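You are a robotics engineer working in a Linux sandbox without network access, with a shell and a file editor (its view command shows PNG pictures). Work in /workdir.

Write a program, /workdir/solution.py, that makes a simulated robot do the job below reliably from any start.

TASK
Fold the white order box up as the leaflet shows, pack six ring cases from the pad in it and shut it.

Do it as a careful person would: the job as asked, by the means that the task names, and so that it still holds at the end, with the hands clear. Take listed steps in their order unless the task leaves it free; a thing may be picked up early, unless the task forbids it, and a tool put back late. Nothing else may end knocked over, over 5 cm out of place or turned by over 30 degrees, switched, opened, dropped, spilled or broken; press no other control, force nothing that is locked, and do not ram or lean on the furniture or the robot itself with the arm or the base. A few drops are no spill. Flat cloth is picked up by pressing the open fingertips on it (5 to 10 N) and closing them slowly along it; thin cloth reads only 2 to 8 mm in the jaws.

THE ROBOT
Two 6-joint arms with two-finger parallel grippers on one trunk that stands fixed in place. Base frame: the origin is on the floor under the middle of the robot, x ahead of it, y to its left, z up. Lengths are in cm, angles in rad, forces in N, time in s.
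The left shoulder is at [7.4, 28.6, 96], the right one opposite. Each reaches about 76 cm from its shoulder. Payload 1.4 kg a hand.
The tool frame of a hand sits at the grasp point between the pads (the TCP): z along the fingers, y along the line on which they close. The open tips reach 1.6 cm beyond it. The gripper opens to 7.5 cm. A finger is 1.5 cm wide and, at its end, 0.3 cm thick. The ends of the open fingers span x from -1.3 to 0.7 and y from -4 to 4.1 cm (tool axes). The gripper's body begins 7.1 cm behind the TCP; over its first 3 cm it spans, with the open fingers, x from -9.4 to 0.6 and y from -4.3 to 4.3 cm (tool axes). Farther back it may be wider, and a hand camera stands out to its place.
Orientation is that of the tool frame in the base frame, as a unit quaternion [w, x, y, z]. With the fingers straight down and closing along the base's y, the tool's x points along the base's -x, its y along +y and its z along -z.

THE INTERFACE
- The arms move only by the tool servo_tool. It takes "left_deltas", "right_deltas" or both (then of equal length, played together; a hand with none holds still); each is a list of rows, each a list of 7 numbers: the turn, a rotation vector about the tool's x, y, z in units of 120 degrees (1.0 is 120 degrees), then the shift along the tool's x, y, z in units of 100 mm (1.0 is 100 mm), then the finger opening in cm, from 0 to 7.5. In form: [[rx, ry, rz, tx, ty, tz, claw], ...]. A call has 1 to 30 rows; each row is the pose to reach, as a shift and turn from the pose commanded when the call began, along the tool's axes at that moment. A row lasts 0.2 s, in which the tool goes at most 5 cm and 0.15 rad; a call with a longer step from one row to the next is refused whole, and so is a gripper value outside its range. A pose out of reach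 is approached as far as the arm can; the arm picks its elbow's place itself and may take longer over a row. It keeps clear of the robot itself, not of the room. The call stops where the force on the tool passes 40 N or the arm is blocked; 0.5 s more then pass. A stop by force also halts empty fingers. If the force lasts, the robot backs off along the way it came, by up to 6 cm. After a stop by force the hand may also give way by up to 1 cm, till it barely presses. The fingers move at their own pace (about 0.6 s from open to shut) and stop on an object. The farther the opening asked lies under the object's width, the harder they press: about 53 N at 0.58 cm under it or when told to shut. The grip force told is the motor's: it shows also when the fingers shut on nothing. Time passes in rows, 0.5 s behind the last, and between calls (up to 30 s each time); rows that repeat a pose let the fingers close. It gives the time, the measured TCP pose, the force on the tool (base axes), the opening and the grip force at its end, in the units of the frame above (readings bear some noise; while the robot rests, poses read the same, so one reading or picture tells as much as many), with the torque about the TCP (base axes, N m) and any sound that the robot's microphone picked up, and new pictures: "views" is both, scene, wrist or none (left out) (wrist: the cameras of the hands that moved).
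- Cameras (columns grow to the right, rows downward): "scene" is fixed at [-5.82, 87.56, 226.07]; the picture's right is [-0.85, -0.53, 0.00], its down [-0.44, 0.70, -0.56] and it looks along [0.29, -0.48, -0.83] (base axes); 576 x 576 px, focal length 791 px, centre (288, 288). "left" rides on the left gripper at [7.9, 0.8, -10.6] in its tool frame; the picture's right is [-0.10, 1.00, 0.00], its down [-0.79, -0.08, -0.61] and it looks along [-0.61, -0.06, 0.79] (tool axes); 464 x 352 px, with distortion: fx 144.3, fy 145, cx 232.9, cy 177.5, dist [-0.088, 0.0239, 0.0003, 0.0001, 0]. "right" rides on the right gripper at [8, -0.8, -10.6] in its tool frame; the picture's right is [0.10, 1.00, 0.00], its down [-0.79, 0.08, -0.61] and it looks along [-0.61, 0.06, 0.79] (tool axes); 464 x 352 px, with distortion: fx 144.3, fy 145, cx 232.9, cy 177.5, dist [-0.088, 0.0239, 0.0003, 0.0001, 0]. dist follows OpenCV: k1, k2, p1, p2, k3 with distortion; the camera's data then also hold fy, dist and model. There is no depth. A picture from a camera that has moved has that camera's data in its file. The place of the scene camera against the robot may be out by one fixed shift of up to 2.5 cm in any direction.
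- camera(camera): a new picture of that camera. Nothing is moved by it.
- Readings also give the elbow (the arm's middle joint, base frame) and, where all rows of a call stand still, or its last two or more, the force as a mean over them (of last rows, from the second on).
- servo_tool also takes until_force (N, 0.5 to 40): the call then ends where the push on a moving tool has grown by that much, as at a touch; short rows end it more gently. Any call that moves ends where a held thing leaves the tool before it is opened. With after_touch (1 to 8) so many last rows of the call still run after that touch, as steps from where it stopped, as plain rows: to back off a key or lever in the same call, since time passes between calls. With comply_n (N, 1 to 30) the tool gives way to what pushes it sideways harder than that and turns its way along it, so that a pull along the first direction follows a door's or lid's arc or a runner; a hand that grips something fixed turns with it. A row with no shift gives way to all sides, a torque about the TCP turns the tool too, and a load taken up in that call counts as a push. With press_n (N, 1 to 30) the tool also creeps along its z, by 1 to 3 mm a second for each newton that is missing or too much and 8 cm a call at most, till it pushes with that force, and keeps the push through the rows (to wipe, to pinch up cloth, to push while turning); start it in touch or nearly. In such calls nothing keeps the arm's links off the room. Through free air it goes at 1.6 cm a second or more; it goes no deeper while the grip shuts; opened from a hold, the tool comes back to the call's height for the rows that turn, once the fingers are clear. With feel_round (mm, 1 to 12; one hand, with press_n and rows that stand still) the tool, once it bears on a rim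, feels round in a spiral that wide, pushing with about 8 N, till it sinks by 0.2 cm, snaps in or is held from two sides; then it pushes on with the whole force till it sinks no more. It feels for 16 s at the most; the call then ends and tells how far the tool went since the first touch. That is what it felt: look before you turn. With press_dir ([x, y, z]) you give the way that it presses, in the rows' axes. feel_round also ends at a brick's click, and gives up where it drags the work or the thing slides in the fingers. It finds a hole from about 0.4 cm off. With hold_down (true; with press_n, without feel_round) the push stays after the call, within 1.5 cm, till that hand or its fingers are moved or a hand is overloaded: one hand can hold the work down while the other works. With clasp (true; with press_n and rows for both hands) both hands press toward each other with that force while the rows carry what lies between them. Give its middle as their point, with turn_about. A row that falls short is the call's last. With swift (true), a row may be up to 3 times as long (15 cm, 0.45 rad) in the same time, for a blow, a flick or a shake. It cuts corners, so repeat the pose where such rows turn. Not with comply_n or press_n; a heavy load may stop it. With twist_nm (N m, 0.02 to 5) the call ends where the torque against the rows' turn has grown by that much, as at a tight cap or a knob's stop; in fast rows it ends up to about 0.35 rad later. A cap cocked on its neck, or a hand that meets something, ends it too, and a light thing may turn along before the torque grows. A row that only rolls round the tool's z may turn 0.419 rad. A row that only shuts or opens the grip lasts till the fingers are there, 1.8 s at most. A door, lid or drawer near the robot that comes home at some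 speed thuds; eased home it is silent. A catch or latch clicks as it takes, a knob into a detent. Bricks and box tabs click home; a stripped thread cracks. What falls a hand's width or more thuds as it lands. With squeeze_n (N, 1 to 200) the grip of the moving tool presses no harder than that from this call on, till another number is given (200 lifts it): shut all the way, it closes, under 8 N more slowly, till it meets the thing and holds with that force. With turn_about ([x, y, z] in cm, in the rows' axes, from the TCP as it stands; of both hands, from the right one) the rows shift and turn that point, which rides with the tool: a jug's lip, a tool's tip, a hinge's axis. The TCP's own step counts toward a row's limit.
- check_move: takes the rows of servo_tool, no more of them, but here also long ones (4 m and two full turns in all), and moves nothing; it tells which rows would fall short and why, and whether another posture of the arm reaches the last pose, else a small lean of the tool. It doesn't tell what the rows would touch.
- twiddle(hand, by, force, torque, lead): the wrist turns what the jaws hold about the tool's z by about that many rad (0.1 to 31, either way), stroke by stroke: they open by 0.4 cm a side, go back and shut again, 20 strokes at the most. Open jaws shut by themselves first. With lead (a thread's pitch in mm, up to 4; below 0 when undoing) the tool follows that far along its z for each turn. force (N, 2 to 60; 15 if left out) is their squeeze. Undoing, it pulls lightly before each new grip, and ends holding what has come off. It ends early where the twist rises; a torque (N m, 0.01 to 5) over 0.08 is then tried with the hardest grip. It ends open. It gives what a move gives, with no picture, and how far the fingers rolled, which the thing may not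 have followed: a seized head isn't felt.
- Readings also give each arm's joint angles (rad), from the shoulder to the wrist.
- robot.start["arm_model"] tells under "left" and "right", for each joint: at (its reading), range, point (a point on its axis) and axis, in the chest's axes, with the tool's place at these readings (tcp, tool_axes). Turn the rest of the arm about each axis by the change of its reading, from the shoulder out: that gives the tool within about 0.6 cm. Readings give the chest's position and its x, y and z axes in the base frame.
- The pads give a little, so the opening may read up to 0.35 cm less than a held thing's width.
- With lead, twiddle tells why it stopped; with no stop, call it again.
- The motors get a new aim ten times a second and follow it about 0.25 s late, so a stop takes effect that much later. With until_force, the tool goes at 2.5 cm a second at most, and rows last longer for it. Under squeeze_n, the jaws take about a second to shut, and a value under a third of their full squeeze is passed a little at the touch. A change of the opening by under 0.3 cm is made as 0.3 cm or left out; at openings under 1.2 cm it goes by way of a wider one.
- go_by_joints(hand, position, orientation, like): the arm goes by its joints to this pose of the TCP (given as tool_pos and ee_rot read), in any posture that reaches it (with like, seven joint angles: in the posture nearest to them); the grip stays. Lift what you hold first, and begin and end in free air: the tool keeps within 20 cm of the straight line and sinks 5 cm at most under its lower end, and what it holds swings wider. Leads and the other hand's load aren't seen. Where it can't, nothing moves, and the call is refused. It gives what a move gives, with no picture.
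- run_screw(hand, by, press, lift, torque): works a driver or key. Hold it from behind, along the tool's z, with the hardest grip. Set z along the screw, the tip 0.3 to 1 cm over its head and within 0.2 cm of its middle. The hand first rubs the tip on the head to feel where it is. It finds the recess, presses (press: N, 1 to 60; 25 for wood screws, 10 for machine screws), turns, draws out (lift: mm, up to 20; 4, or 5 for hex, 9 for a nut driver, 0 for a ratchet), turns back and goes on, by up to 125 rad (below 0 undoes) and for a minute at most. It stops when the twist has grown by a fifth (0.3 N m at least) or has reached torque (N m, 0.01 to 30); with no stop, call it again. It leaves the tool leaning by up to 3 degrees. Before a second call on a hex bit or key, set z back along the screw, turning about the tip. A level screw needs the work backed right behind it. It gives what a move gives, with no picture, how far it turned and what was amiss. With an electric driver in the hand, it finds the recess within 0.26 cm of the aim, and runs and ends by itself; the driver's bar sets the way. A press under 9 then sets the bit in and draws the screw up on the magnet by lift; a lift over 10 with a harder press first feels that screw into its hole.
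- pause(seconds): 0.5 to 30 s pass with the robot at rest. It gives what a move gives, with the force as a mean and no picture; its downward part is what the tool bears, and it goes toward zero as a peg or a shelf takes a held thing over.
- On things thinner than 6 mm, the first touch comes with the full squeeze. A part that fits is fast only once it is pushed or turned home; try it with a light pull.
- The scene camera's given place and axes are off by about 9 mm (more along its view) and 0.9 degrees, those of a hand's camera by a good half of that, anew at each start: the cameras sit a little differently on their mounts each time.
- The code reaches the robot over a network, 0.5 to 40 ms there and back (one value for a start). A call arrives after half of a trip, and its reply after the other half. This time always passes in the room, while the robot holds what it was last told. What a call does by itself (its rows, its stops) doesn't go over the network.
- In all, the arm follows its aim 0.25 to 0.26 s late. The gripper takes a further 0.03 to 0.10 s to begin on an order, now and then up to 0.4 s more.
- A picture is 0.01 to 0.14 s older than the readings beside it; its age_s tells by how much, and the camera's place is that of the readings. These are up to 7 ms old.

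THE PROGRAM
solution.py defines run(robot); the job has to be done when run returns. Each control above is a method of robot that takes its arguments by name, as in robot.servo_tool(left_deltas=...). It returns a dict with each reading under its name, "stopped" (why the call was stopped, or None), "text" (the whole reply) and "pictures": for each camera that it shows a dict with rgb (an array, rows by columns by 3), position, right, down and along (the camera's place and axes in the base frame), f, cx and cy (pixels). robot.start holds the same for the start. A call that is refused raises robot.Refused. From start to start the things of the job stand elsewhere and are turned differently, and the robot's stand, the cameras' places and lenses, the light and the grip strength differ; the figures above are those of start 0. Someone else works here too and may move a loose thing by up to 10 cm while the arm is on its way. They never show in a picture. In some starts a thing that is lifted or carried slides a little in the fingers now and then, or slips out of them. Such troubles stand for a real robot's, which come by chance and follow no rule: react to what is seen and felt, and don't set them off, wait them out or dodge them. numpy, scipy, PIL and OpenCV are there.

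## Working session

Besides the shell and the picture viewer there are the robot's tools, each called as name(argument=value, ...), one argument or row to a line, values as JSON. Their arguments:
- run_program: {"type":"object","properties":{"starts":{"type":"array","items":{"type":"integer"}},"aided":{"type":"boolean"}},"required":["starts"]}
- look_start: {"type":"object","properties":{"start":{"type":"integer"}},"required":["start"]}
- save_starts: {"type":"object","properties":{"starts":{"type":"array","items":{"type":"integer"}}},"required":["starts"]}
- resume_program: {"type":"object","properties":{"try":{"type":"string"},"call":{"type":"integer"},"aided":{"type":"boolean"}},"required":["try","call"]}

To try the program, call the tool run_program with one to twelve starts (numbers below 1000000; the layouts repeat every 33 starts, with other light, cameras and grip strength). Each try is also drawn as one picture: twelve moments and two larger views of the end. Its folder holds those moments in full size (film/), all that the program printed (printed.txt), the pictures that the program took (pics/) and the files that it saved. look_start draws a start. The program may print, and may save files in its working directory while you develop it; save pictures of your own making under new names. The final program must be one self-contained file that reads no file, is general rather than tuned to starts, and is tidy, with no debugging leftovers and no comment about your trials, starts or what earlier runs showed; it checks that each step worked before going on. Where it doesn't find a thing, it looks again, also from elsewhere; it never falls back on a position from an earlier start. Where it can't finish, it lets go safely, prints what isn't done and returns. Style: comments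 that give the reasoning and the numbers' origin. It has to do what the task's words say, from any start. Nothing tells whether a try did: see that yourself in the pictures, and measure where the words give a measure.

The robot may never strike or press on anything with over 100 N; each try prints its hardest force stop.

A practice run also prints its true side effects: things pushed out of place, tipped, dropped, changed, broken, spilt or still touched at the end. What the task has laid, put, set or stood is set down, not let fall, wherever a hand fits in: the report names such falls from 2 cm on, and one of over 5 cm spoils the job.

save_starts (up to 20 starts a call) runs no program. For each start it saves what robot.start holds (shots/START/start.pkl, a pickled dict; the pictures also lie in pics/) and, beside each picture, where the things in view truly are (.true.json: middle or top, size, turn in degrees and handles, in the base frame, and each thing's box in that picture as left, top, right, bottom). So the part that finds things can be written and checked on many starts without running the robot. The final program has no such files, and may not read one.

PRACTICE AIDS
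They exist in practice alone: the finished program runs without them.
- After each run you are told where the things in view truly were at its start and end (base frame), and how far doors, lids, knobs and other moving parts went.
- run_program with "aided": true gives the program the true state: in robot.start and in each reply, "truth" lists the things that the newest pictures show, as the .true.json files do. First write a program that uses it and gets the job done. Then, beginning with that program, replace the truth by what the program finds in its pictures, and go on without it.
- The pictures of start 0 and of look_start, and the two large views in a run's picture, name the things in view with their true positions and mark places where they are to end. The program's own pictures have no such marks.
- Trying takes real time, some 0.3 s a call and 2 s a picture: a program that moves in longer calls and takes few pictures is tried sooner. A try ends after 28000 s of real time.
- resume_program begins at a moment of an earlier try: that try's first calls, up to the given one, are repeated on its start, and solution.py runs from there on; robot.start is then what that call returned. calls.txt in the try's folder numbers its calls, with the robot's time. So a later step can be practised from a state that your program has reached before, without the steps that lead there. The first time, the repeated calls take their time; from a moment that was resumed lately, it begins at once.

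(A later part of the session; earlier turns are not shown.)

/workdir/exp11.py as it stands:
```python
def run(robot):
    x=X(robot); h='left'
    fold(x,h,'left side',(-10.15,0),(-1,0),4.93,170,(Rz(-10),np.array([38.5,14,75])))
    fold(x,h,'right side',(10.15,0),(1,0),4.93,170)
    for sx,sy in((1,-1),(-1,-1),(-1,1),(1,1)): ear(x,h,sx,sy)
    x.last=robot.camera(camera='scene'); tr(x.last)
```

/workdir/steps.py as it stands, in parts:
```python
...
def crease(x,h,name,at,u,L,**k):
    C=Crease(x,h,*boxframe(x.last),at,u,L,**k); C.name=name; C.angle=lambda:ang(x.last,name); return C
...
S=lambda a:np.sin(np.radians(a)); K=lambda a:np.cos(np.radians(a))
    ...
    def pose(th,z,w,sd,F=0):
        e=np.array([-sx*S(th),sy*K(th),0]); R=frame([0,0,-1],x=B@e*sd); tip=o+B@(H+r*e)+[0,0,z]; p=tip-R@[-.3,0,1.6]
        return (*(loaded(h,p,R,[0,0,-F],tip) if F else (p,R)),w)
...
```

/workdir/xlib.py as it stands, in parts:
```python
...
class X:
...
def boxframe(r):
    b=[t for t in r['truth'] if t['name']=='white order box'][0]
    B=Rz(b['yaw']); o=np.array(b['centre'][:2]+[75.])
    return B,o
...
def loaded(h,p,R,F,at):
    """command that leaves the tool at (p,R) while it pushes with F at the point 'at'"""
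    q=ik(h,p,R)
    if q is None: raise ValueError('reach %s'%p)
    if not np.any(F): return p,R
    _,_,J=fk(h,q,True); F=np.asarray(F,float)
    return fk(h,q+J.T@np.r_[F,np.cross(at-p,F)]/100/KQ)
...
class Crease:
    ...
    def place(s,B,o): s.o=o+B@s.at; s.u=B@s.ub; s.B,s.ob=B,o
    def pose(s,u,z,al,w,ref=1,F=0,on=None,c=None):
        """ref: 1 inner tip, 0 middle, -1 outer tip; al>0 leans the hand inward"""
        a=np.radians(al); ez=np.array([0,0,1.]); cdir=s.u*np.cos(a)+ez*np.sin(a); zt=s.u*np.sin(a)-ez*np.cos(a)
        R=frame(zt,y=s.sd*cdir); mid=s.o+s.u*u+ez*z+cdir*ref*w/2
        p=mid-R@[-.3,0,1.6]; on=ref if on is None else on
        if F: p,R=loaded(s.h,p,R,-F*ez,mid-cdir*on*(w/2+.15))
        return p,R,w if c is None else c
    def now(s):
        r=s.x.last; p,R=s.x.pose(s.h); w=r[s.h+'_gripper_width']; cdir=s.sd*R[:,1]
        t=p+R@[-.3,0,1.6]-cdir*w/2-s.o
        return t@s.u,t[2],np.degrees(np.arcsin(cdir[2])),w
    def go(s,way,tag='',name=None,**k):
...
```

resume_program(
  try="runs/030_start11",
  call=1,
  aided=true,
)

```text
start 11: the program ran to its end; ended at 74 s after 48 calls; force stops 0; side effects: none; picture: runs/033_start11/film.png
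truly, at the start (base frame, cm): white order box middle [46.7, 11.7, 75.1], turned 11.0 degrees; ring case middle [47.0, -24.7, 76.9], turned -17.0 degrees; white order box inside top [46.6, 11.8, 75.3], turned 11.0 degrees; ring case middle [44.4, -32.8, 76.9], turned -22.0 degrees; ring case middle [49.6, -16.6, 76.9], turned -14.0 degrees; ring case middle [42.0, -14.2, 76.9], turned -21.0 degrees; ring case middle [36.8, -30.4, 76.9], turned -15.0 degrees; ring case middle [39.4, -22.3, 76.9], turned -13.0 degrees; white order box left front ear middle [36.4, -1.3, 75.1], turned to -0.0 degrees (shut 90.0, open 0.0); white order box left side middle [34.3, 9.2, 75.1], turned to 0.0 degrees (shut 90.0, open 0.0); white order box left back ear middle [32.2, 19.6, 75.1], turned to 0.0 degrees (shut 90.0, open 0.0); white order box front wall middle [48.7, 1.3, 75.1], turned to -0.0 degrees (shut 90.0, open 0.0); white order box wall top middle [49.3, -1.5, 75.1], turned to 0.0 degrees (shut 90.0, open 0.0); white order box inner wall middle [49.8, -4.2, 75.1], turned to 0.0 degrees (shut 90.0, open 0.0); pad middle [43.2, -23.5, 75.3], turned -18.0 degrees; white order box back wall middle [44.6, 22.1, 75.1], turned to -0.0 degrees (shut 90.0, open 0.0)
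truly, at the end (base frame, cm): white order box middle [50.7, 13.1, 75.2], turned 11.0 degrees; ring case middle [47.0, -24.7, 76.9], turned -17.0 degrees; white order box inside top [50.7, 13.3, 75.3], turned 11.0 degrees; ring case middle [44.4, -32.8, 76.9], turned -22.0 degrees; ring case middle [49.6, -16.6, 76.9], turned -14.0 degrees; ring case middle [42.0, -14.2, 76.9], turned -21.0 degrees; ring case middle [36.8, -30.4, 76.9], turned -15.0 degrees; ring case middle [39.4, -22.3, 76.9], turned -13.0 degrees; white order box left side middle [38.3, 10.8, 75.2], turned to 0.0 degrees (shut 90.0, open 0.0); white order box left back ear middle [36.4, 21.2, 75.2], turned to 0.9 degrees (shut 90.0, open 0.0); white order box left front ear middle [40.3, 0.2, 75.2], turned to 0.5 degrees (shut 90.0, open 0.0); white order box back wall middle [48.8, 23.6, 75.2], turned to -0.0 degrees (shut 90.0, open 0.0); white order box front wall middle [52.7, 2.7, 75.2], turned to 0.6 degrees (shut 90.0, open 0.0); white order box left lid wing middle [35.5, 31.7, 75.2], turned to 0.3 degrees (shut 90.0, open 0.0); white order box wall top middle [53.2, -0.1, 75.2], turned to -0.1 degrees (shut 90.0, open 0.0); white order box inner wall middle [53.7, -2.8, 75.2], turned to -0.2 degrees (shut 90.0, open 0.0)
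truly, parts that move: white order box left front ear turns from 90 (shut) to 0 (open) degrees: -0 at the start, -0 to 0.5 on the way, 0.5 at the end; white order box left side turns from 90 (shut) to 0 (open) degrees: 0 at the start, -0.2 to 8.4 on the way, 0 at the end; white order box left back ear turns from 90 (shut) to 0 (open) degrees: 0 at the start, 0 to 0.9 on the way, 0.9 at the end; white order box front wall turns from 90 (shut) to 0 (open) degrees: -0 at the start, -0 to 1 on the way, 0.6 at the end; white order box wall top turns from 90 (shut) to 0 (open) degrees: 0 at the start, -0.1 to 0 on the way, -0.1 at the end; white order box inner wall turns from 90 (shut) to 0 (open) degrees: 0 at the start, -0.2 to 0 on the way, -0.2 at the end; white order box back wall turns from 90 (shut) to 0 (open) degrees: -0 at the start, -0 to 0.3 on the way, -0 at the end; white order box left lid wing turns from 90 (shut) to 0 (open) degrees: 0 at the start, 0 to 0.3 on the way, 0.3 at the end
-- -3 0.5 0.5 1 0.5
close t 5.7 u -0.23 z 0.18 al -2.1 w 5.47 Fz 15.8 g 5.5 ang 1.3 moved [0.3 0. ]
piv t 6.4 u -0.28 z 0.17 al -1.3 w 5.47 Fz 16.9 g 5.3 ang 2.2 moved [0.3 0. ]
piv t 7.2 u -0.29 z 0.16 al 0.6 w 5.47 Fz 16.8 g 5.2 ang 4.4 moved [0.3 0. ]
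piv t 7.9 u -0.32 z 0.16 al 3.3 w 5.47 Fz 18.6 g 4.9 ang 7.7 moved [0.3 0. ]
-- -3 0.5 0.15 1 0.5
close t 13.9 u -0.45 z 0.19 al -2.4 w 5.58 Fz 17.1 g 10.5 ang 0.5 moved [0. 0.]
piv t 14.7 u -0.02 z 0.13 al -0.8 w 5.18 Fz 18.4 g 5.2 ang 2.5 moved [0.1 0. ]
piv t 15.4 u -0.06 z 0.15 al 1.3 w 5.18 Fz 18.5 g 4.4 ang 4.8 moved [0.1 0. ]
piv t 16.1 u -0.08 z 0.16 al 4.0 w 5.15 Fz 15.9 g 4.7 ang 7.8 moved [0.1 0. ]
-- -3 0.15 0.15 1 0.5
close t 21.8 u -0.05 z 0.17 al -2.0 w 5.22 Fz 18.8 g 7.6 ang 1.7 moved [0.2 0. ]
piv t 22.5 u -0.00 z 0.17 al -1.2 w 5.22 Fz 17.8 g 8.0 ang 2.4 moved [0.2 0. ]
piv t 23.2 u -0.06 z 0.14 al 0.6 w 5.22 Fz 16.5 g 7.3 ang 4.5 moved [0.2 0. ]
piv t 24.0 u -0.08 z 0.16 al 3.4 w 5.22 Fz 15.6 g 7.2 ang 7.4 moved [0.2 0. ]
-- -3 0.15 0.15 0 0.5
close t 29.6 u -0.11 z 0.18 al -2.2 w 5.22 Fz 18.5 g 8.1 ang 1.3 moved [0. 0.]
piv t 30.6 u -0.08 z 0.14 al 4.4 w 5.18 Fz 16.8 g 6.7 ang 8.4 moved [0. 0.]
-- -3 0.5 0.5 0 0.5
close t 36.3 u -0.52 z 0.16 al -2.4 w 5.65 Fz 19.2 g 11.0 ang 0.1 moved [0. 0.]
piv t 37.2 u -0.52 z 0.14 al 4.1 w 5.65 Fz 17.0 g 9.5 ang 7.8 moved [0. 0.]
-- -5 0.15 0.15 1 1
close t 42.9 u -0.21 z 0.17 al -2.8 w 5.29 Fz 17.9 g 10.6 ang 0.7 moved [-0.1  0. ]
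piv t 43.6 u -0.12 z 0.13 al -1.2 w 5.26 Fz 17.5 g 10.6 ang 2.2 moved [-0.1  0. ]
piv t 44.3 u -0.16 z 0.15 al 0.8 w 5.26 Fz 16.9 g 10.4 ang 4.4 moved [-0.1  0. ]
piv t 45.0 u -0.18 z 0.16 al 3.4 w 5.26 Fz 17.3 g 9.5 ang 7.4 moved [-0.1  0. ]
-- -5 0.15 0.15 0 1
close t 50.7 u -0.10 z 0.18 al -2.9 w 5.18 Fz 18.9 g 6.3 ang 0.5 moved [0.1 0. ]
piv t 51.6 u -0.06 z 0.14 al 4.1 w 5.15 Fz 15.9 g 5.2 ang 7.8 moved [0.1 0. ]
-- -5 0.5 0.15 0 1
close t 57.3 u -0.55 z 0.18 al -2.7 w 5.58 Fz 18.9 g 8.7 ang 0.1 moved [0. 0.]
piv t 58.2 u -0.18 z 0.12 al 4.8 w 5.26 Fz 17.4 g 8.9 ang 8.0 moved [0.1 0. ]
-- -7 0.15 0.15 0 1.5
close t 63.9 u -0.23 z 0.43 al -3.3 w 5.08 Fz 21.0 g 0.1 ang -0.2 moved [0. 0.]
piv t 64.8 u -0.20 z 0.14 al 4.6 w 5.08 Fz 15.9 g 0.0 ang 0.1 moved [0. 0.]
-- -1 0.15 0.15 0 0.5
close t 70.5 u -0.34 z 0.15 al -0.5 w 5.36 Fz 18.8 g 16.2 ang 0.9 moved [0.2 0. ]
piv t 71.5 u -0.23 z 0.12 al 5.0 w 5.26 Fz 16.0 g 9.0 ang 7.0 moved [0.2 0. ]
```

```bash
cd /workdir && head -c 2500 runs/033*/printed.txt
```

```text
-- -3 0.5 0.5 1 0.5
close t 5.7 u -0.23 z 0.18 al -2.1 w 5.47 Fz 15.8 g 5.5 ang 1.3 moved [0.3 0. ]
piv t 6.4 u -0.28 z 0.17 al -1.3 w 5.47 Fz 16.9 g 5.3 ang 2.2 moved [0.3 0. ]
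piv t 7.2 u -0.29 z 0.16 al 0.6 w 5.47 Fz 16.8 g 5.2 ang 4.4 moved [0.3 0. ]
piv t 7.9 u -0.32 z 0.16 al 3.3 w 5.47 Fz 18.6 g 4.9 ang 7.7 moved [0.3 0. ]
-- -3 0.5 0.15 1 0.5
close t 13.9 u -0.45 z 0.19 al -2.4 w 5.58 Fz 17.1 g 10.5 ang 0.5 moved [0. 0.]
piv t 14.7 u -0.02 z 0.13 al -0.8 w 5.18 Fz 18.4 g 5.2 ang 2.5 moved [0.1 0. ]
piv t 15.4 u -0.06 z 0.15 al 1.3 w 5.18 Fz 18.5 g 4.4 ang 4.8 moved [0.1 0. ]
piv t 16.1 u -0.08 z 0.16 al 4.0 w 5.15 Fz 15.9 g 4.7 ang 7.8 moved [0.1 0. ]
-- -3 0.15 0.15 1 0.5
close t 21.8 u -0.05 z 0.17 al -2.0 w 5.22 Fz 18.8 g 7.6 ang 1.7 moved [0.2 0. ]
piv t 22.5 u -0.00 z 0.17 al -1.2 w 5.22 Fz 17.8 g 8.0 ang 2.4 moved [0.2 0. ]
piv t 23.2 u -0.06 z 0.14 al 0.6 w 5.22 Fz 16.5 g 7.3 ang 4.5 moved [0.2 0. ]
piv t 24.0 u -0.08 z 0.16 al 3.4 w 5.22 Fz 15.6 g 7.2 ang 7.4 moved [0.2 0. ]
-- -3 0.15 0.15 0 0.5
close t 29.6 u -0.11 z 0.18 al -2.2 w 5.22 Fz 18.5 g 8.1 ang 1.3 moved [0. 0.]
piv t 30.6 u -0.08 z 0.14 al 4.4 w 5.18 Fz 16.8 g 6.7 ang 8.4 moved [0. 0.]
-- -3 0.5 0.5 0 0.5
close t 36.3 u -0.52 z 0.16 al -2.4 w 5.65 Fz 19.2 g 11.0 ang 0.1 moved [0. 0.]
piv t 37.2 u -0.52 z 0.14 al 4.1 w 5.65 Fz 17.0 g 9.5 ang 7.8 moved [0. 0.]
-- -5 0.15 0.15 1 1
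close t 42.9 u -0.21 z 0.17 al -2.8 w 5.29 Fz 17.9 g 10.6 ang 0.7 moved [-0.1  0. ]
piv t 43.6 u -0.12 z 0.13 al -1.2 w 5.26 Fz 17.5 g 10.6 ang 2.2 moved [-0.1  0. ]
piv t 44.3 u -0.16 z 0.15 al 0.8 w 5.26 Fz 16.9 g 10.4 ang 4.4 moved [-0.1  0. ]
piv t 45.0 u -0.18 z 0.16 al 3.4 w 5.26 Fz 17.3 g 9.5 ang 7.4 moved [-0.1  0. ]
-- -5 0.15 0.15 0 1
close t 50.7 u -0.10 z 0.18 al -2.9 w 5.18 Fz 18.9 g 6.3 ang 0.5 moved [0.1 0. ]
piv t 51.6 u -0.06 z 0.14 al 4.1 w 5.15 Fz 15.9 g 5.2 ang 7.8 moved [0.1 0. ]
-- -5 0.5 0.15 0 1
close t 57.3 u -0.55 z 0.18 al -2.7 w 5.58 Fz 18.9 g 8.7 ang 0.1 moved [0. 0.]
piv t 58.2 u -0.18 z 0.12 al 4.8 w 5.26 Fz 17.4 g 8.9 ang 8.0 moved [0.1 0. ]
-- -7 0.15 0.15 0 1.5
close t 63.9 u -0.23 z 0.43 al -3.3 w 5.08 Fz 21.0 g 0.1 ang -0.2 moved [0. 0.]
piv t 64.8 u -0.20 z 0.14 al 4.6 w 5.08 Fz 15.9 g 0.0 ang 0.1 moved [0. 0.]
-- -1 0.15 0.15 0 0.5
close t 70.5 u -0.34 z 0.15 al -0.5 w 5.36 Fz 18.8 g 16.2 ang 0.9 moved [0.2 0. ]
piv t 71.5 u -0.23 z 0.12 al 5.0 w 5.26 Fz 16.0 g 9.0 ang 7.0 moved [0.2 0. ]
```

```bash
cd /workdir && python3 - <<'E'
s=open('xlib.py').read()
s=s.replace("def pose(s,u,z,al,w,ref=1,F=0,on=None,c=None):","def pose(s,u,z,al,w,ref=1,F=0,on=None,c=None,H=0):").replace("loaded(s.h,p,R,-F*ez,mid","loaded(s.h,p,R,-F*ez-H*s.u,mid")
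open('xlib.py','w').write(s)
E
cat > exp12.py <<'E'
def run(robot):
    x=X(robot); h='left'
    C=crease(x,h,'left side',(-10.15,0),(-1,0),4.93,sd=-1); P=C.pose; L=C.L; F=16
    for a0,w0,st,H in((-3,.2,7,0),(-3,.2,7,3),(-3,.2,3.5,0),(-3,.2,3.5,3),(-3,.6,3.5,3),(-3,.6,3.5,5),(-3,1.2,3.5,5),(-1,.2,3.5,3),(-5,.2,3.5,3)):
        C.place(*boxframe(x.last)); um=L/2-.3; print('--',a0,w0,st,H,C.angle())
        C.go([P(um,1.5,a0,7.5,0)]*2+[P(um,.8,a0,7.5,0),P(um,.2,a0,7.5,0)]+[P(um,.15,a0,7.5,0,F=f*F) for f in(.35,.7,1)]+[P(um,.15,a0,L+w0,0,F=F,H=H)]*2,'close')
        u,z,al,_=C.now()
        C.go([P(u,.3+.3*S(a),a,L+w0,F=F,H=H) for a in np.arange(0,28.1,st)],'piv')
        C.go([P(u,.3,20,7.5,F=F/2),P(u,.3,10,7.5,F=F/2),P(u,1.5,0,7.5),P(u,3,0,7.5),P(4,3,0,1,0)],'rest')
        C.place(*boxframe(x.last))
        C.go([P(3.5,3,0,1,0),P(3.5,2,0,1,0),P(3.5,1.2,0,1,0),P(3.5,.6,0,1,0)]+[P(3.5,.3,0,1,0,F=8)]*6+[P(3.5,1.5,0,7.5,0)],'')
E
cat xlib.py steps.py exp12.py > solution.py
```

```text
(no output)
```

resume_program(
  try="runs/030_start11",
  call=1,
  aided=true,
)

```text
start 11: the program ran to its end; ended at 93 s after 36 calls; force stops 1, the hardest at 40 N; side effects: none; picture: runs/034_start11/film.png
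truly, at the start (base frame, cm): white order box middle [46.7, 11.7, 75.1], turned 11.0 degrees; ring case middle [47.0, -24.7, 76.9], turned -17.0 degrees; white order box inside top [46.6, 11.8, 75.3], turned 11.0 degrees; ring case middle [44.4, -32.8, 76.9], turned -22.0 degrees; ring case middle [49.6, -16.6, 76.9], turned -14.0 degrees; ring case middle [42.0, -14.2, 76.9], turned -21.0 degrees; ring case middle [36.8, -30.4, 76.9], turned -15.0 degrees; ring case middle [39.4, -22.3, 76.9], turned -13.0 degrees; white order box left front ear middle [36.4, -1.3, 75.1], turned to -0.0 degrees (shut 90.0, open 0.0); white order box left side middle [34.3, 9.2, 75.1], turned to 0.0 degrees (shut 90.0, open 0.0); white order box left back ear middle [32.2, 19.6, 75.1], turned to 0.0 degrees (shut 90.0, open 0.0); white order box front wall middle [48.7, 1.3, 75.1], turned to -0.0 degrees (shut 90.0, open 0.0); white order box wall top middle [49.3, -1.5, 75.1], turned to 0.0 degrees (shut 90.0, open 0.0); white order box inner wall middle [49.8, -4.2, 75.1], turned to 0.0 degrees (shut 90.0, open 0.0); pad middle [43.2, -23.5, 75.3], turned -18.0 degrees; white order box back wall middle [44.6, 22.1, 75.1], turned to -0.0 degrees (shut 90.0, open 0.0)
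truly, at the end (base frame, cm): white order box middle [51.8, 14.1, 75.2], turned 5.0 degrees; ring case middle [47.0, -24.7, 76.9], turned -17.0 degrees; white order box inside top [51.8, 14.2, 75.3], turned 5.0 degrees; ring case middle [44.4, -32.8, 76.9], turned -22.0 degrees; ring case middle [49.6, -16.6, 76.9], turned -14.0 degrees; ring case middle [42.0, -14.2, 76.9], turned -21.0 degrees; ring case middle [36.8, -30.4, 76.9], turned -15.0 degrees; ring case middle [39.4, -22.3, 76.9], turned -13.0 degrees; white order box left side middle [39.3, 12.9, 75.5], turned to 9.1 degrees (shut 90.0, open 0.0); white order box left back ear middle [38.3, 23.4, 75.6], turned to 0.9 degrees (shut 90.0, open 0.0); white order box left front ear middle [40.3, 2.2, 75.6], turned to 0.6 degrees (shut 90.0, open 0.0); white order box back wall middle [50.8, 24.6, 75.2], turned to 0.0 degrees (shut 90.0, open 0.0); white order box front wall middle [52.8, 3.5, 75.2], turned to 0.2 degrees (shut 90.0, open 0.0); white order box wall top middle [53.1, 0.7, 75.2], turned to -0.1 degrees (shut 90.0, open 0.0); white order box left lid wing middle [38.3, 33.9, 75.2], turned to 0.5 degrees (shut 90.0, open 0.0); white order box inner wall middle [53.4, -2.0, 75.2], turned to -0.1 degrees (shut 90.0, open 0.0)
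truly, parts that move: white order box left front ear turns from 90 (shut) to 0 (open) degrees: -0 at the start, -0 to 0.6 on the way, 0.6 at the end; white order box left side turns from 90 (shut) to 0 (open) degrees: 0 at the start, 0 to 42.3 on the way, 9.1 at the end; white order box left back ear turns from 90 (shut) to 0 (open) degrees: 0 at the start, 0 to 0.9 on the way, 0.9 at the end; white order box front wall turns from 90 (shut) to 0 (open) degrees: -0 at the start, -0 to 0.7 on the way, 0.2 at the end; white order box wall top turns from 90 (shut) to 0 (open) degrees: 0 at the start, -0.1 to 0 on the way, -0.1 at the end; white order box inner wall turns from 90 (shut) to 0 (open) degrees: 0 at the start, -0.1 to 0 on the way, -0.1 at the end; white order box back wall turns from 90 (shut) to 0 (open) degrees: -0 at the start, -0 to 0.3 on the way, 0 at the end; white order box left lid wing turns from 90 (shut) to 0 (open) degrees: 0 at the start, 0 to 0.5 on the way, 0.5 at the end
0 0.0
close t 5.7 u -0.15 z 0.18 al -2.4 w 5.26 Fz 16.9 g 8.2 ang 0.9 moved [0.1 0. ]
piv t 7.2 u -0.28 z 0.18 al 27.2 w 5.04 Fz 16.9 g 0.1 ang 3.5 moved [0.1 0. ]
rest t 9.5 u 3.67 z 2.54 al 0.7 w 0.94 Fz 0.0 g 0.0 ang 3.5 moved [0.1 0. ]
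-- -3 0.2 7 3 3.1
close t 14.5 u -0.37 z 0.22 al -2.8 w 5.29 Fz 17.3 g 6.7 ang 4.9 moved [0.1 0. ]
piv t 16.1 u -0.54 z 0.14 al 27.0 w 5.08 Fz 16.1 g 0.2 ang 3.4 moved [0.1 0. ]
rest t 18.5 u 3.63 z 2.65 al 0.5 w 0.94 Fz 0.1 g 0.0 ang 3.4 moved [0.1 0. ]
-- -3 0.2 3.5 0 3.1
close t 23.9 u -0.33 z 0.18 al -2.5 w 5.36 Fz 18.4 g 13.2 ang 3.7 moved [-0.2 -0.1]
piv t 26.3 u -0.50 z 0.13 al 27.4 w 5.08 Fz 17.5 g 0.1 ang 3.8 moved [-0.2 -0.1]
rest t 28.5 u 3.15 z 2.52 al 0.5 w 1.01 Fz 0.1 g 0.1 ang 3.8 moved [-0.2 -0.1]
-- -3 0.2 3.5 3 3.3
close t 34.2 u -0.25 z 0.20 al -2.7 w 5.22 Fz 18.9 g 7.0 ang 5.5 moved [0.1 0. ]
piv t 36.5 u -0.42 z 0.15 al 27.7 w 5.00 Fz 15.0 g 0.1 ang 4.5 moved [0.1 0. ]
rest t 38.9 u 3.54 z 2.52 al 0.4 w 0.90 Fz -0.2 g 0.0 ang 4.5 moved [0.1 0. ]
-- -3 0.6 3.5 3 4.0
STOP stopped in row 9 (left hand): the force on the tool passed its limit at 40 N (the readings are from after the stop); the commanded pose is now the measured one []
close t 44.4 u -0.55 z 0.43 al -2.5 w 5.58 Fz 0.4 g 0.0 ang 6.7 moved [-0.1  0. ]
piv t 46.7 u -0.69 z 0.14 al 27.4 w 5.47 Fz 16.5 g 0.2 ang 7.2 moved [-0.1  0. ]
rest t 49.1 u 3.34 z 2.61 al 0.3 w 0.90 Fz -0.4 g 0.1 ang 7.2 moved [-0.1  0. ]
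-- -3 0.6 3.5 5 4.3
close t 54.7 u -0.74 z 0.25 al -3.1 w 5.58 Fz 17.5 g 5.1 ang 5.1 moved [-0.1  0. ]
piv t 57.0 u -0.88 z 0.16 al 27.1 w 5.36 Fz 14.9 g 0.1 ang 5.3 moved [-0.1  0. ]
rest t 59.5 u 3.46 z 2.74 al 0.4 w 0.94 Fz -0.4 g 0.1 ang 5.3 moved [-0.1  0. ]
-- -3 1.2 3.5 5 4.7
close t 65.0 u -1.36 z 0.25 al -2.9 w 6.19 Fz 16.5 g 5.3 ang 4.7 moved [-0.3 -0.1]
piv t 67.5 u -1.47 z 0.13 al 27.3 w 5.98 Fz 16.1 g 0.1 ang 5.7 moved [-0.3 -0.1]
rest t 69.5 u 3.23 z 2.50 al 0.6 w 1.04 Fz 0.1 g 0.1 ang 5.7 moved [-0.3 -0.1]
-- -1 0.2 3.5 3 4.6
close t 75.0 u -0.51 z 0.20 al -1.7 w 5.36 Fz 16.5 g 14.4 ang 9.0 moved [0.3 0.1]
piv t 77.4 u -0.56 z 0.14 al 27.1 w 5.11 Fz 15.7 g 2.7 ang 42.3 moved [0.4 0.1]
rest t 79.3 u 3.79 z 2.57 al 0.3 w 0.94 Fz -1.2 g 0.1 ang 15.5 moved [0.4 0.1]
-- -5 0.2 3.5 3 9.1
close t 84.8 u -0.11 z 0.22 al -3.3 w 5.22 Fz 18.1 g 4.8 ang 9.1 moved [-0.2 -0.1]
piv t 87.2 u -0.22 z 0.12 al 27.6 w 5.04 Fz 15.6 g 0.0 ang 9.1 moved [-0.2 -0.1]
rest t 89.6 u 3.33 z 2.49 al 0.4 w 1.01 Fz -0.1 g 0.1 ang 9.1 moved [-0.2 -0.1]
```

```bash
cd /workdir
cat >> steps.py <<'E'
def lift(C,F=16,amax=28,a0=-3,bias=.4):
    x=C.x; P=C.pose; h=C.h; L=C.L
    C.place(*boxframe(x.last)); th=np.radians(C.angle())
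    w=L*np.cos(th)+.6; um=L*np.cos(th)-w/2-bias
    C.go([P(um,1.5,a0,7.5,0)]*2+[P(um,.8,a0,7.5,0),P(um,.2,a0,7.5,0)]+[P(um,.15,a0,7.5,0,F=f*F) for f in(.35,.7,1)]+[P(um,.15,a0,w,0,F=F)]*2,'close')
    u,z,al,w0=C.now(); way=[]
    for a,dw in((0,0),(4,0),(8,.31),(12,.31),(16,.31),(20,.62),(24,.62),(28,.62),(28,.62),(28,.62),(28,.62)):
        way.append(P(u+dw,.3+.3*S(a),a,w-dw,F=F,H=2))
    C.go(way,'pivot')
    u,_,_,w=C.now()
    C.go([P(u,.4,amax,w+1,F=F/2),P(u,.4,amax-7,7.5,F=F/2),P(u,.4,amax/2,7.5,F=5),P(u,1.5,0,7.5)],'open')
E
cat xlib.py steps.py exp11.py > solution.py
```

```text
(no output)
```

run_program(
  starts=[11],
  aided=true,
)

```text
start 11: the program crashed; ended at 47 s after 20 calls; force stops 0; side effects: none; picture: runs/035_start11/film.png
truly, at the start (base frame, cm): white order box middle [46.7, 11.7, 75.1], turned 11.0 degrees; ring case middle [47.0, -24.7, 76.9], turned -17.0 degrees; white order box inside top [46.6, 11.8, 75.3], turned 11.0 degrees; ring case middle [44.4, -32.8, 76.9], turned -22.0 degrees; ring case middle [49.6, -16.6, 76.9], turned -14.0 degrees; ring case middle [42.0, -14.2, 76.9], turned -21.0 degrees; ring case middle [36.8, -30.4, 76.9], turned -15.0 degrees; ring case middle [39.4, -22.3, 76.9], turned -13.0 degrees; white order box left front ear middle [36.4, -1.3, 75.1], turned to -0.0 degrees (shut 90.0, open 0.0); white order box left side middle [34.3, 9.2, 75.1], turned to 0.0 degrees (shut 90.0, open 0.0); white order box left back ear middle [32.2, 19.6, 75.1], turned to 0.0 degrees (shut 90.0, open 0.0); white order box front wall middle [48.7, 1.3, 75.1], turned to -0.0 degrees (shut 90.0, open 0.0); white order box wall top middle [49.3, -1.5, 75.1], turned to 0.0 degrees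 (shut 90.0, open 0.0); white order box inner wall middle [49.8, -4.2, 75.1], turned to 0.0 degrees (shut 90.0, open 0.0); pad middle [43.2, -23.5, 75.3], turned -18.0 degrees; white order box back wall middle [44.6, 22.1, 75.1], turned to -0.0 degrees (shut 90.0, open 0.0)
truly, at the end (base frame, cm): white order box middle [47.8, 11.8, 75.2], turned 11.0 degrees; ring case middle [47.0, -24.7, 76.9], turned -17.0 degrees; white order box inside top [47.7, 11.9, 75.3], turned 11.0 degrees; ring case middle [44.4, -32.8, 76.9], turned -22.0 degrees; ring case middle [49.6, -16.6, 76.9], turned -14.0 degrees; ring case middle [42.0, -14.2, 76.9], turned -21.0 degrees; ring case middle [36.8, -30.4, 76.9], turned -15.0 degrees; ring case middle [39.4, -22.3, 76.9], turned -13.0 degrees; white order box left back ear middle [33.4, 19.8, 75.2], turned to 1.0 degrees (shut 90.0, open 0.0); white order box left side middle [35.4, 9.4, 75.2], turned to -0.0 degrees (shut 90.0, open 0.0); white order box left lid wing middle [32.5, 30.3, 75.2], turned to 0.2 degrees (shut 90.0, open 0.0); white order box back wall middle [45.8, 22.2, 75.2], turned to -0.0 degrees (shut 90.0, open 0.0); white order box left front ear middle [37.4, -1.1, 75.2], turned to 0.3 degrees (shut 90.0, open 0.0); white order box lid middle [43.9, 32.1, 75.2], turned to 0.0 degrees (shut 90.0, open 0.0); white order box front wall middle [49.8, 1.3, 75.2], turned to 0.3 degrees (shut 90.0, open 0.0); white order box wall top middle [50.3, -1.4, 75.2], turned to -0.1 degrees (shut 90.0, open 0.0)
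truly, parts that move: white order box left front ear turns from 90 (shut) to 0 (open) degrees: -0 at the start, -0 to 0.5 on the way, 0.3 at the end; white order box left side turns from 90 (shut) to 0 (open) degrees: 0 at the start, 0 to 1.4 on the way, -0 at the end; white order box left back ear turns from 90 (shut) to 0 (open) degrees: 0 at the start, 0 to 1 on the way, 1 at the end; white order box front wall turns from 90 (shut) to 0 (open) degrees: -0 at the start, -0 to 0.8 on the way, 0.3 at the end; white order box wall top turns from 90 (shut) to 0 (open) degrees: 0 at the start, -0.1 to 0 on the way, -0.1 at the end; white order box inner wall turns from 90 (shut) to 0 (open) degrees: 0 at the start, -0.1 to 0 on the way, -0.1 at the end; white order box back wall turns from 90 (shut) to 0 (open) degrees: -0 at the start, -0 to 0.3 on the way, -0 at the end; white order box left lid wing turns from 90 (shut) to 0 (open) degrees: 0 at the start, 0 to 0.2 on the way, 0.2 at the end
left side -1
close t 5.7 u -0.52 z 0.19 al -2.2 w 5.65 Fz 15.6 g 9.3 ang 1.0 moved [0.2 0. ]
pivot t 8.4 u -0.49 z 0.21 al 26.3 w 4.86 Fz 15.3 g 0.2 ang 0.1 moved [0.2 0. ]
open t 10.0 u -0.39 z 1.37 al 0.5 w 7.49 Fz -1.1 g 0.1 ang 0.1 moved [0.2 0. ]
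erect t 15.6 u 0.31 z 4.95 al 0.2 w 0.00 Fz 0.2 g 42.3 ang -0.0 moved [0.2 0. ]
fail t 16.6 u -1.64 z 3.88 al 0.2 w 7.45 Fz -0.6 g 0.1 ang -0.0 moved [0.2 0. ]
close t 19.1 u -0.61 z 0.23 al -2.5 w 5.69 Fz 17.2 g 7.7 ang 0.9 moved [0.1 0. ]
pivot t 21.8 u -0.30 z 0.20 al 26.7 w 4.75 Fz 15.6 g 0.0 ang 0.4 moved [0.3 0. ]
open t 23.3 u -0.20 z 1.25 al 0.4 w 7.49 Fz -1.0 g 0.1 ang 0.4 moved [0.3 0. ]
erect t 29.0 u 0.17 z 5.13 al 0.3 w 0.00 Fz 1.1 g 40.8 ang -0.0 moved [0. 0.]
fail t 29.9 u -1.80 z 3.95 al 0.4 w 7.49 Fz -0.8 g 0.1 ang -0.0 moved [0. 0.]
close t 32.4 u -0.51 z 0.20 al -2.3 w 5.69 Fz 16.1 g 11.0 ang 1.4 moved [0.2 0.1]
pivot t 35.2 u -0.31 z 0.17 al 25.8 w 4.75 Fz 15.2 g 0.0 ang 0.7 moved [0.3 0.1]
open t 36.7 u -0.26 z 1.27 al 0.7 w 7.49 Fz -1.5 g 0.1 ang 0.7 moved [0.3 0.1]
erect t 42.5 u 0.11 z 4.88 al 0.2 w 0.00 Fz 0.1 g 42.3 ang -0.0 moved [0.1 0. ]
fail t 43.4 u -1.82 z 3.93 al 0.1 w 7.49 Fz -1.1 g 0.0 ang -0.0 moved [0.1 0. ]
carry t 47.1 u 8.07 z 4.73 al 0.3 w 0.00 Fz 1.3 g 40.1 ang -0.0 moved [ 9.3 -2.2]
Traceback (most recent call last):
  File "solution.py", line 311, in run
    fold(x,h,'left side',(-10.15,0),(-1,0),4.93,170,(Rz(-10),np.array([38.5,14,75])))
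    ~~~~^^^^^^^^^^^^^^^^^^^^^^^^^^^^^^^^^^^^^^^^^^^^^^^^^^^^^^^^^^^^^^^^^^^^^^^^^^^^^
  File "solution.py", line 297, in fold
    overbend(C,top)
    ~~~~~~~~^^^^^^^
  File "solution.py", line 278, in overbend
    while margin(h,*lean(al)[:2])<.03: al-=2
                    ~~~~^^^^
  File "solution.py", line 277, in <lambda>
    lean=lambda b:P(-r*S(b),r*K(b),b,0,0,F=4*S(b)/S(40))
                  ~^^^^^^^^^^^^^^^^^^^^^^^^^^^^^^^^^^^^^
  File "solution.py", line 145, in pose
    if F: p,R=loaded(s.h,p,R,-F*ez-H*s.u,mid-cdir*on*(w/2+.15))
              ~~~~~~^^^^^^^^^^^^^^^^^^^^^^^^^^^^^^^^^^^^^^^^^^^
  File "solution.py", line 117, in loaded
    if q is None: raise ValueError('reach %s'%p)
                  ^^^^^^^^^^^^^^^^^^^^^^^^^^^^^^
ValueError: reach [41.86 10.95 79.96]
```

```bash
cd /workdir
cat >> steps.py <<'E'
def lift(C,F=16,amax=30,a0=-2.5,a=.4,sq=.5):
    x=C.x; P=C.pose; h=C.h; L=C.L
    C.place(*boxframe(x.last)); th=C.angle(); e=L*K(th); w=e-a; ap=-8
    O=lambda u,z,al,w,F=0,on=-1,H=0:P(u,z,al,w,-1,F=F,on=on,H=H)
    way=[O(e+1.2,z,ap,w) for z in(3,1.5,1.5,.8,.2)]+[O(e+1.2,0,ap,w,3)]+[O(e+u,0,ap,w,3,H=1) for u in(.4,-.4,-.8,-.8)]
    C.go(way,'edge'); u,z,al,w0=C.now(); e=u+w0*K(al)
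    way=[O(e,0,al,w,f*F,on,H=1) for al,f,on in((-6,.4,-.5),(-4,.7,0),(a0,1,.3))]+[O(e,0,a0,w-sq,F,.3,H=1)]*2
    C.go(way,'close'); u,z,al,w0=C.now(); a=L*K(th)-w0; u-=a
    C.go([P(u+a*K(t)-.15*S(t),.15+a*S(t)+.15*K(t),t-3,w-sq,F=F) for t in list(np.arange(3,amax+3,5))+[amax+3]*6],'pivot')
    C.go([P(u+a*K(amax),.3+a*S(amax),amax,w+.6,F=F/3),P(u,.8,amax-7,6,F=2),P(u-1,.8,amax/2,7.5),P(u-1.5,1.5,0,7.5)],'open')
E
cat xlib.py steps.py exp11.py > solution.py
```

```text
(no output)
```

run_program(
  starts=[11],
  aided=true,
)

```text
start 11: the program crashed; ended at 52 s after 23 calls; force stops 0; side effects: none; picture: runs/036_start11/film.png
truly, at the start (base frame, cm): white order box middle [46.7, 11.7, 75.1], turned 11.0 degrees; ring case middle [47.0, -24.7, 76.9], turned -17.0 degrees; white order box inside top [46.6, 11.8, 75.3], turned 11.0 degrees; ring case middle [44.4, -32.8, 76.9], turned -22.0 degrees; ring case middle [49.6, -16.6, 76.9], turned -14.0 degrees; ring case middle [42.0, -14.2, 76.9], turned -21.0 degrees; ring case middle [36.8, -30.4, 76.9], turned -15.0 degrees; ring case middle [39.4, -22.3, 76.9], turned -13.0 degrees; white order box left front ear middle [36.4, -1.3, 75.1], turned to -0.0 degrees (shut 90.0, open 0.0); white order box left side middle [34.3, 9.2, 75.1], turned to 0.0 degrees (shut 90.0, open 0.0); white order box left back ear middle [32.2, 19.6, 75.1], turned to 0.0 degrees (shut 90.0, open 0.0); white order box front wall middle [48.7, 1.3, 75.1], turned to -0.0 degrees (shut 90.0, open 0.0); white order box wall top middle [49.3, -1.5, 75.1], turned to 0.0 degrees (shut 90.0, open 0.0); white order box inner wall middle [49.8, -4.2, 75.1], turned to 0.0 degrees (shut 90.0, open 0.0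); pad middle [43.2, -23.5, 75.3], turned -18.0 degrees; white order box back wall middle [44.6, 22.1, 75.1], turned to -0.0 degrees (shut 90.0, open 0.0)
truly, at the end (base frame, cm): white order box middle [47.8, 12.1, 75.2], turned 11.0 degrees; ring case middle [47.0, -24.7, 76.9], turned -17.0 degrees; white order box inside top [47.8, 12.3, 75.3], turned 11.0 degrees; ring case middle [44.4, -32.8, 76.9], turned -22.0 degrees; ring case middle [49.6, -16.6, 76.9], turned -14.0 degrees; ring case middle [42.0, -14.2, 76.9], turned -21.0 degrees; ring case middle [36.8, -30.4, 76.9], turned -15.0 degrees; ring case middle [39.4, -22.3, 76.9], turned -13.0 degrees; white order box left back ear middle [33.4, 20.1, 75.2], turned to 0.7 degrees (shut 90.0, open 0.0); white order box left side middle [35.4, 9.7, 75.2], turned to -0.0 degrees (shut 90.0, open 0.0); white order box left lid wing middle [32.4, 30.6, 75.2], turned to 0.1 degrees (shut 90.0, open 0.0); white order box back wall middle [45.8, 22.5, 75.2], turned to -0.0 degrees (shut 90.0, open 0.0); white order box left front ear middle [37.5, -0.8, 75.2], turned to 0.5 degrees (shut 90.0, open 0.0); white order box lid middle [43.9, 32.5, 75.2], turned to 0.0 degrees (shut 90.0, open 0.0); white order box front wall middle [49.8, 1.7, 75.2], turned to 0.3 degrees (shut 90.0, open 0.0); white order box wall top middle [50.3, -1.1, 75.2], turned to -0.0 degrees (shut 90.0, open 0.0)
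truly, parts that move: white order box left front ear turns from 90 (shut) to 0 (open) degrees: -0 at the start, -0 to 0.5 on the way, 0.5 at the end; white order box left side turns from 90 (shut) to 0 (open) degrees: 0 at the start, 0 to 0 on the way, -0 at the end; white order box left back ear turns from 90 (shut) to 0 (open) degrees: 0 at the start, 0 to 0.7 on the way, 0.7 at the end; white order box front wall turns from 90 (shut) to 0 (open) degrees: -0 at the start, -0 to 0.3 on the way, 0.3 at the end; white order box wall top turns from 90 (shut) to 0 (open) degrees: 0 at the start, 0 to 0 on the way, -0 at the end; white order box inner wall turns from 90 (shut) to 0 (open) degrees: 0 at the start, 0 to 0 on the way, -0 at the end; white order box back wall turns from 90 (shut) to 0 (open) degrees: -0 at the start, -0 to 0.1 on the way, -0 at the end; white order box left lid wing turns from 90 (shut) to 0 (open) degrees: 0 at the start, 0 to 0.1 on the way, 0.1 at the end
6 z 0.21 al 29.6 w 3.92 Fz 13.7 g 0.0 ang 0.0 moved [-0.1 -0.1]
open t 11.8 u -0.77 z 1.33 al 0.5 w 7.49 Fz -0.6 g 0.1 ang 0.0 moved [0.1 0.1]
erect t 17.5 u 0.33 z 4.95 al 0.1 w 0.00 Fz 1.3 g 43.0 ang 0.0 moved [0.2 0. ]
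fail t 18.4 u -1.56 z 3.93 al 0.3 w 7.45 Fz -0.3 g 0.0 ang 0.0 moved [0.2 0. ]
edge t 20.9 u 1.02 z 0.58 al -5.6 w 4.57 Fz 3.0 g 0.9 ang 0.0 moved [0. 0.]
close t 22.4 u 1.29 z 0.23 al -3.3 w 4.03 Fz 16.1 g 0.1 ang 0.0 moved [-0.1  0. ]
pivot t 25.4 u 1.10 z 0.21 al 29.3 w 4.00 Fz 14.0 g 0.0 ang 0.0 moved [-0.1  0. ]
open t 26.9 u -0.94 z 1.29 al 0.4 w 7.49 Fz 0.0 g 0.1 ang 0.0 moved [0.1 0.1]
erect t 32.7 u 0.65 z 5.20 al 0.2 w 0.00 Fz 1.1 g 42.5 ang -0.0 moved [0.5 0.1]
fail t 33.7 u -1.22 z 3.90 al 0.6 w 7.45 Fz -0.9 g 0.1 ang -0.0 moved [0.5 0.1]
edge t 36.2 u 1.25 z 0.49 al -4.8 w 4.61 Fz 5.0 g 1.6 ang -0.0 moved [0. 0.]
close t 37.7 u 1.74 z 0.20 al -3.1 w 4.03 Fz 17.1 g 0.0 ang -0.0 moved [0. 0.]
pivot t 40.6 u 1.51 z 0.22 al 29.4 w 4.00 Fz 14.0 g 0.1 ang -0.0 moved [0. 0.]
open t 42.2 u -0.51 z 1.39 al 0.5 w 7.49 Fz -0.5 g 0.0 ang 0.0 moved [0.1 0.1]
erect t 47.8 u 0.10 z 4.98 al 0.1 w 0.00 Fz -0.1 g 42.3 ang -0.0 moved [0.1 0. ]
fail t 48.7 u -1.72 z 3.82 al 0.4 w 7.49 Fz 0.3 g 0.1 ang -0.0 moved [0.1 0. ]
carry t 52.5 u 8.18 z 4.77 al 0.7 w 0.00 Fz 0.0 g 42.4 ang -0.0 moved [ 9.3 -1.9]
Traceback (most recent call last):
  File "solution.py", line 321, in run
    fold(x,h,'left side',(-10.15,0),(-1,0),4.93,170,(Rz(-10),np.array([38.5,14,75])))
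    ~~~~^^^^^^^^^^^^^^^^^^^^^^^^^^^^^^^^^^^^^^^^^^^^^^^^^^^^^^^^^^^^^^^^^^^^^^^^^^^^^
  File "solution.py", line 297, in fold
    overbend(C,top)
    ~~~~~~~~^^^^^^^
  File "solution.py", line 278, in overbend
    while margin(h,*lean(al)[:2])<.03: al-=2
                    ~~~~^^^^
  File "solution.py", line 277, in <lambda>
    lean=lambda b:P(-r*S(b),r*K(b),b,0,0,F=4*S(b)/S(40))
                  ~^^^^^^^^^^^^^^^^^^^^^^^^^^^^^^^^^^^^^
  File "solution.py", line 145, in pose
    if F: p,R=loaded(s.h,p,R,-F*ez-H*s.u,mid-cdir*on*(w/2+.15))
              ~~~~~~^^^^^^^^^^^^^^^^^^^^^^^^^^^^^^^^^^^^^^^^^^^
  File "solution.py", line 117, in loaded
    if q is None: raise ValueError('reach %s'%p)
                  ^^^^^^^^^^^^^^^^^^^^^^^^^^^^^^
ValueError: reach [41.9  11.26 80.  ]
```

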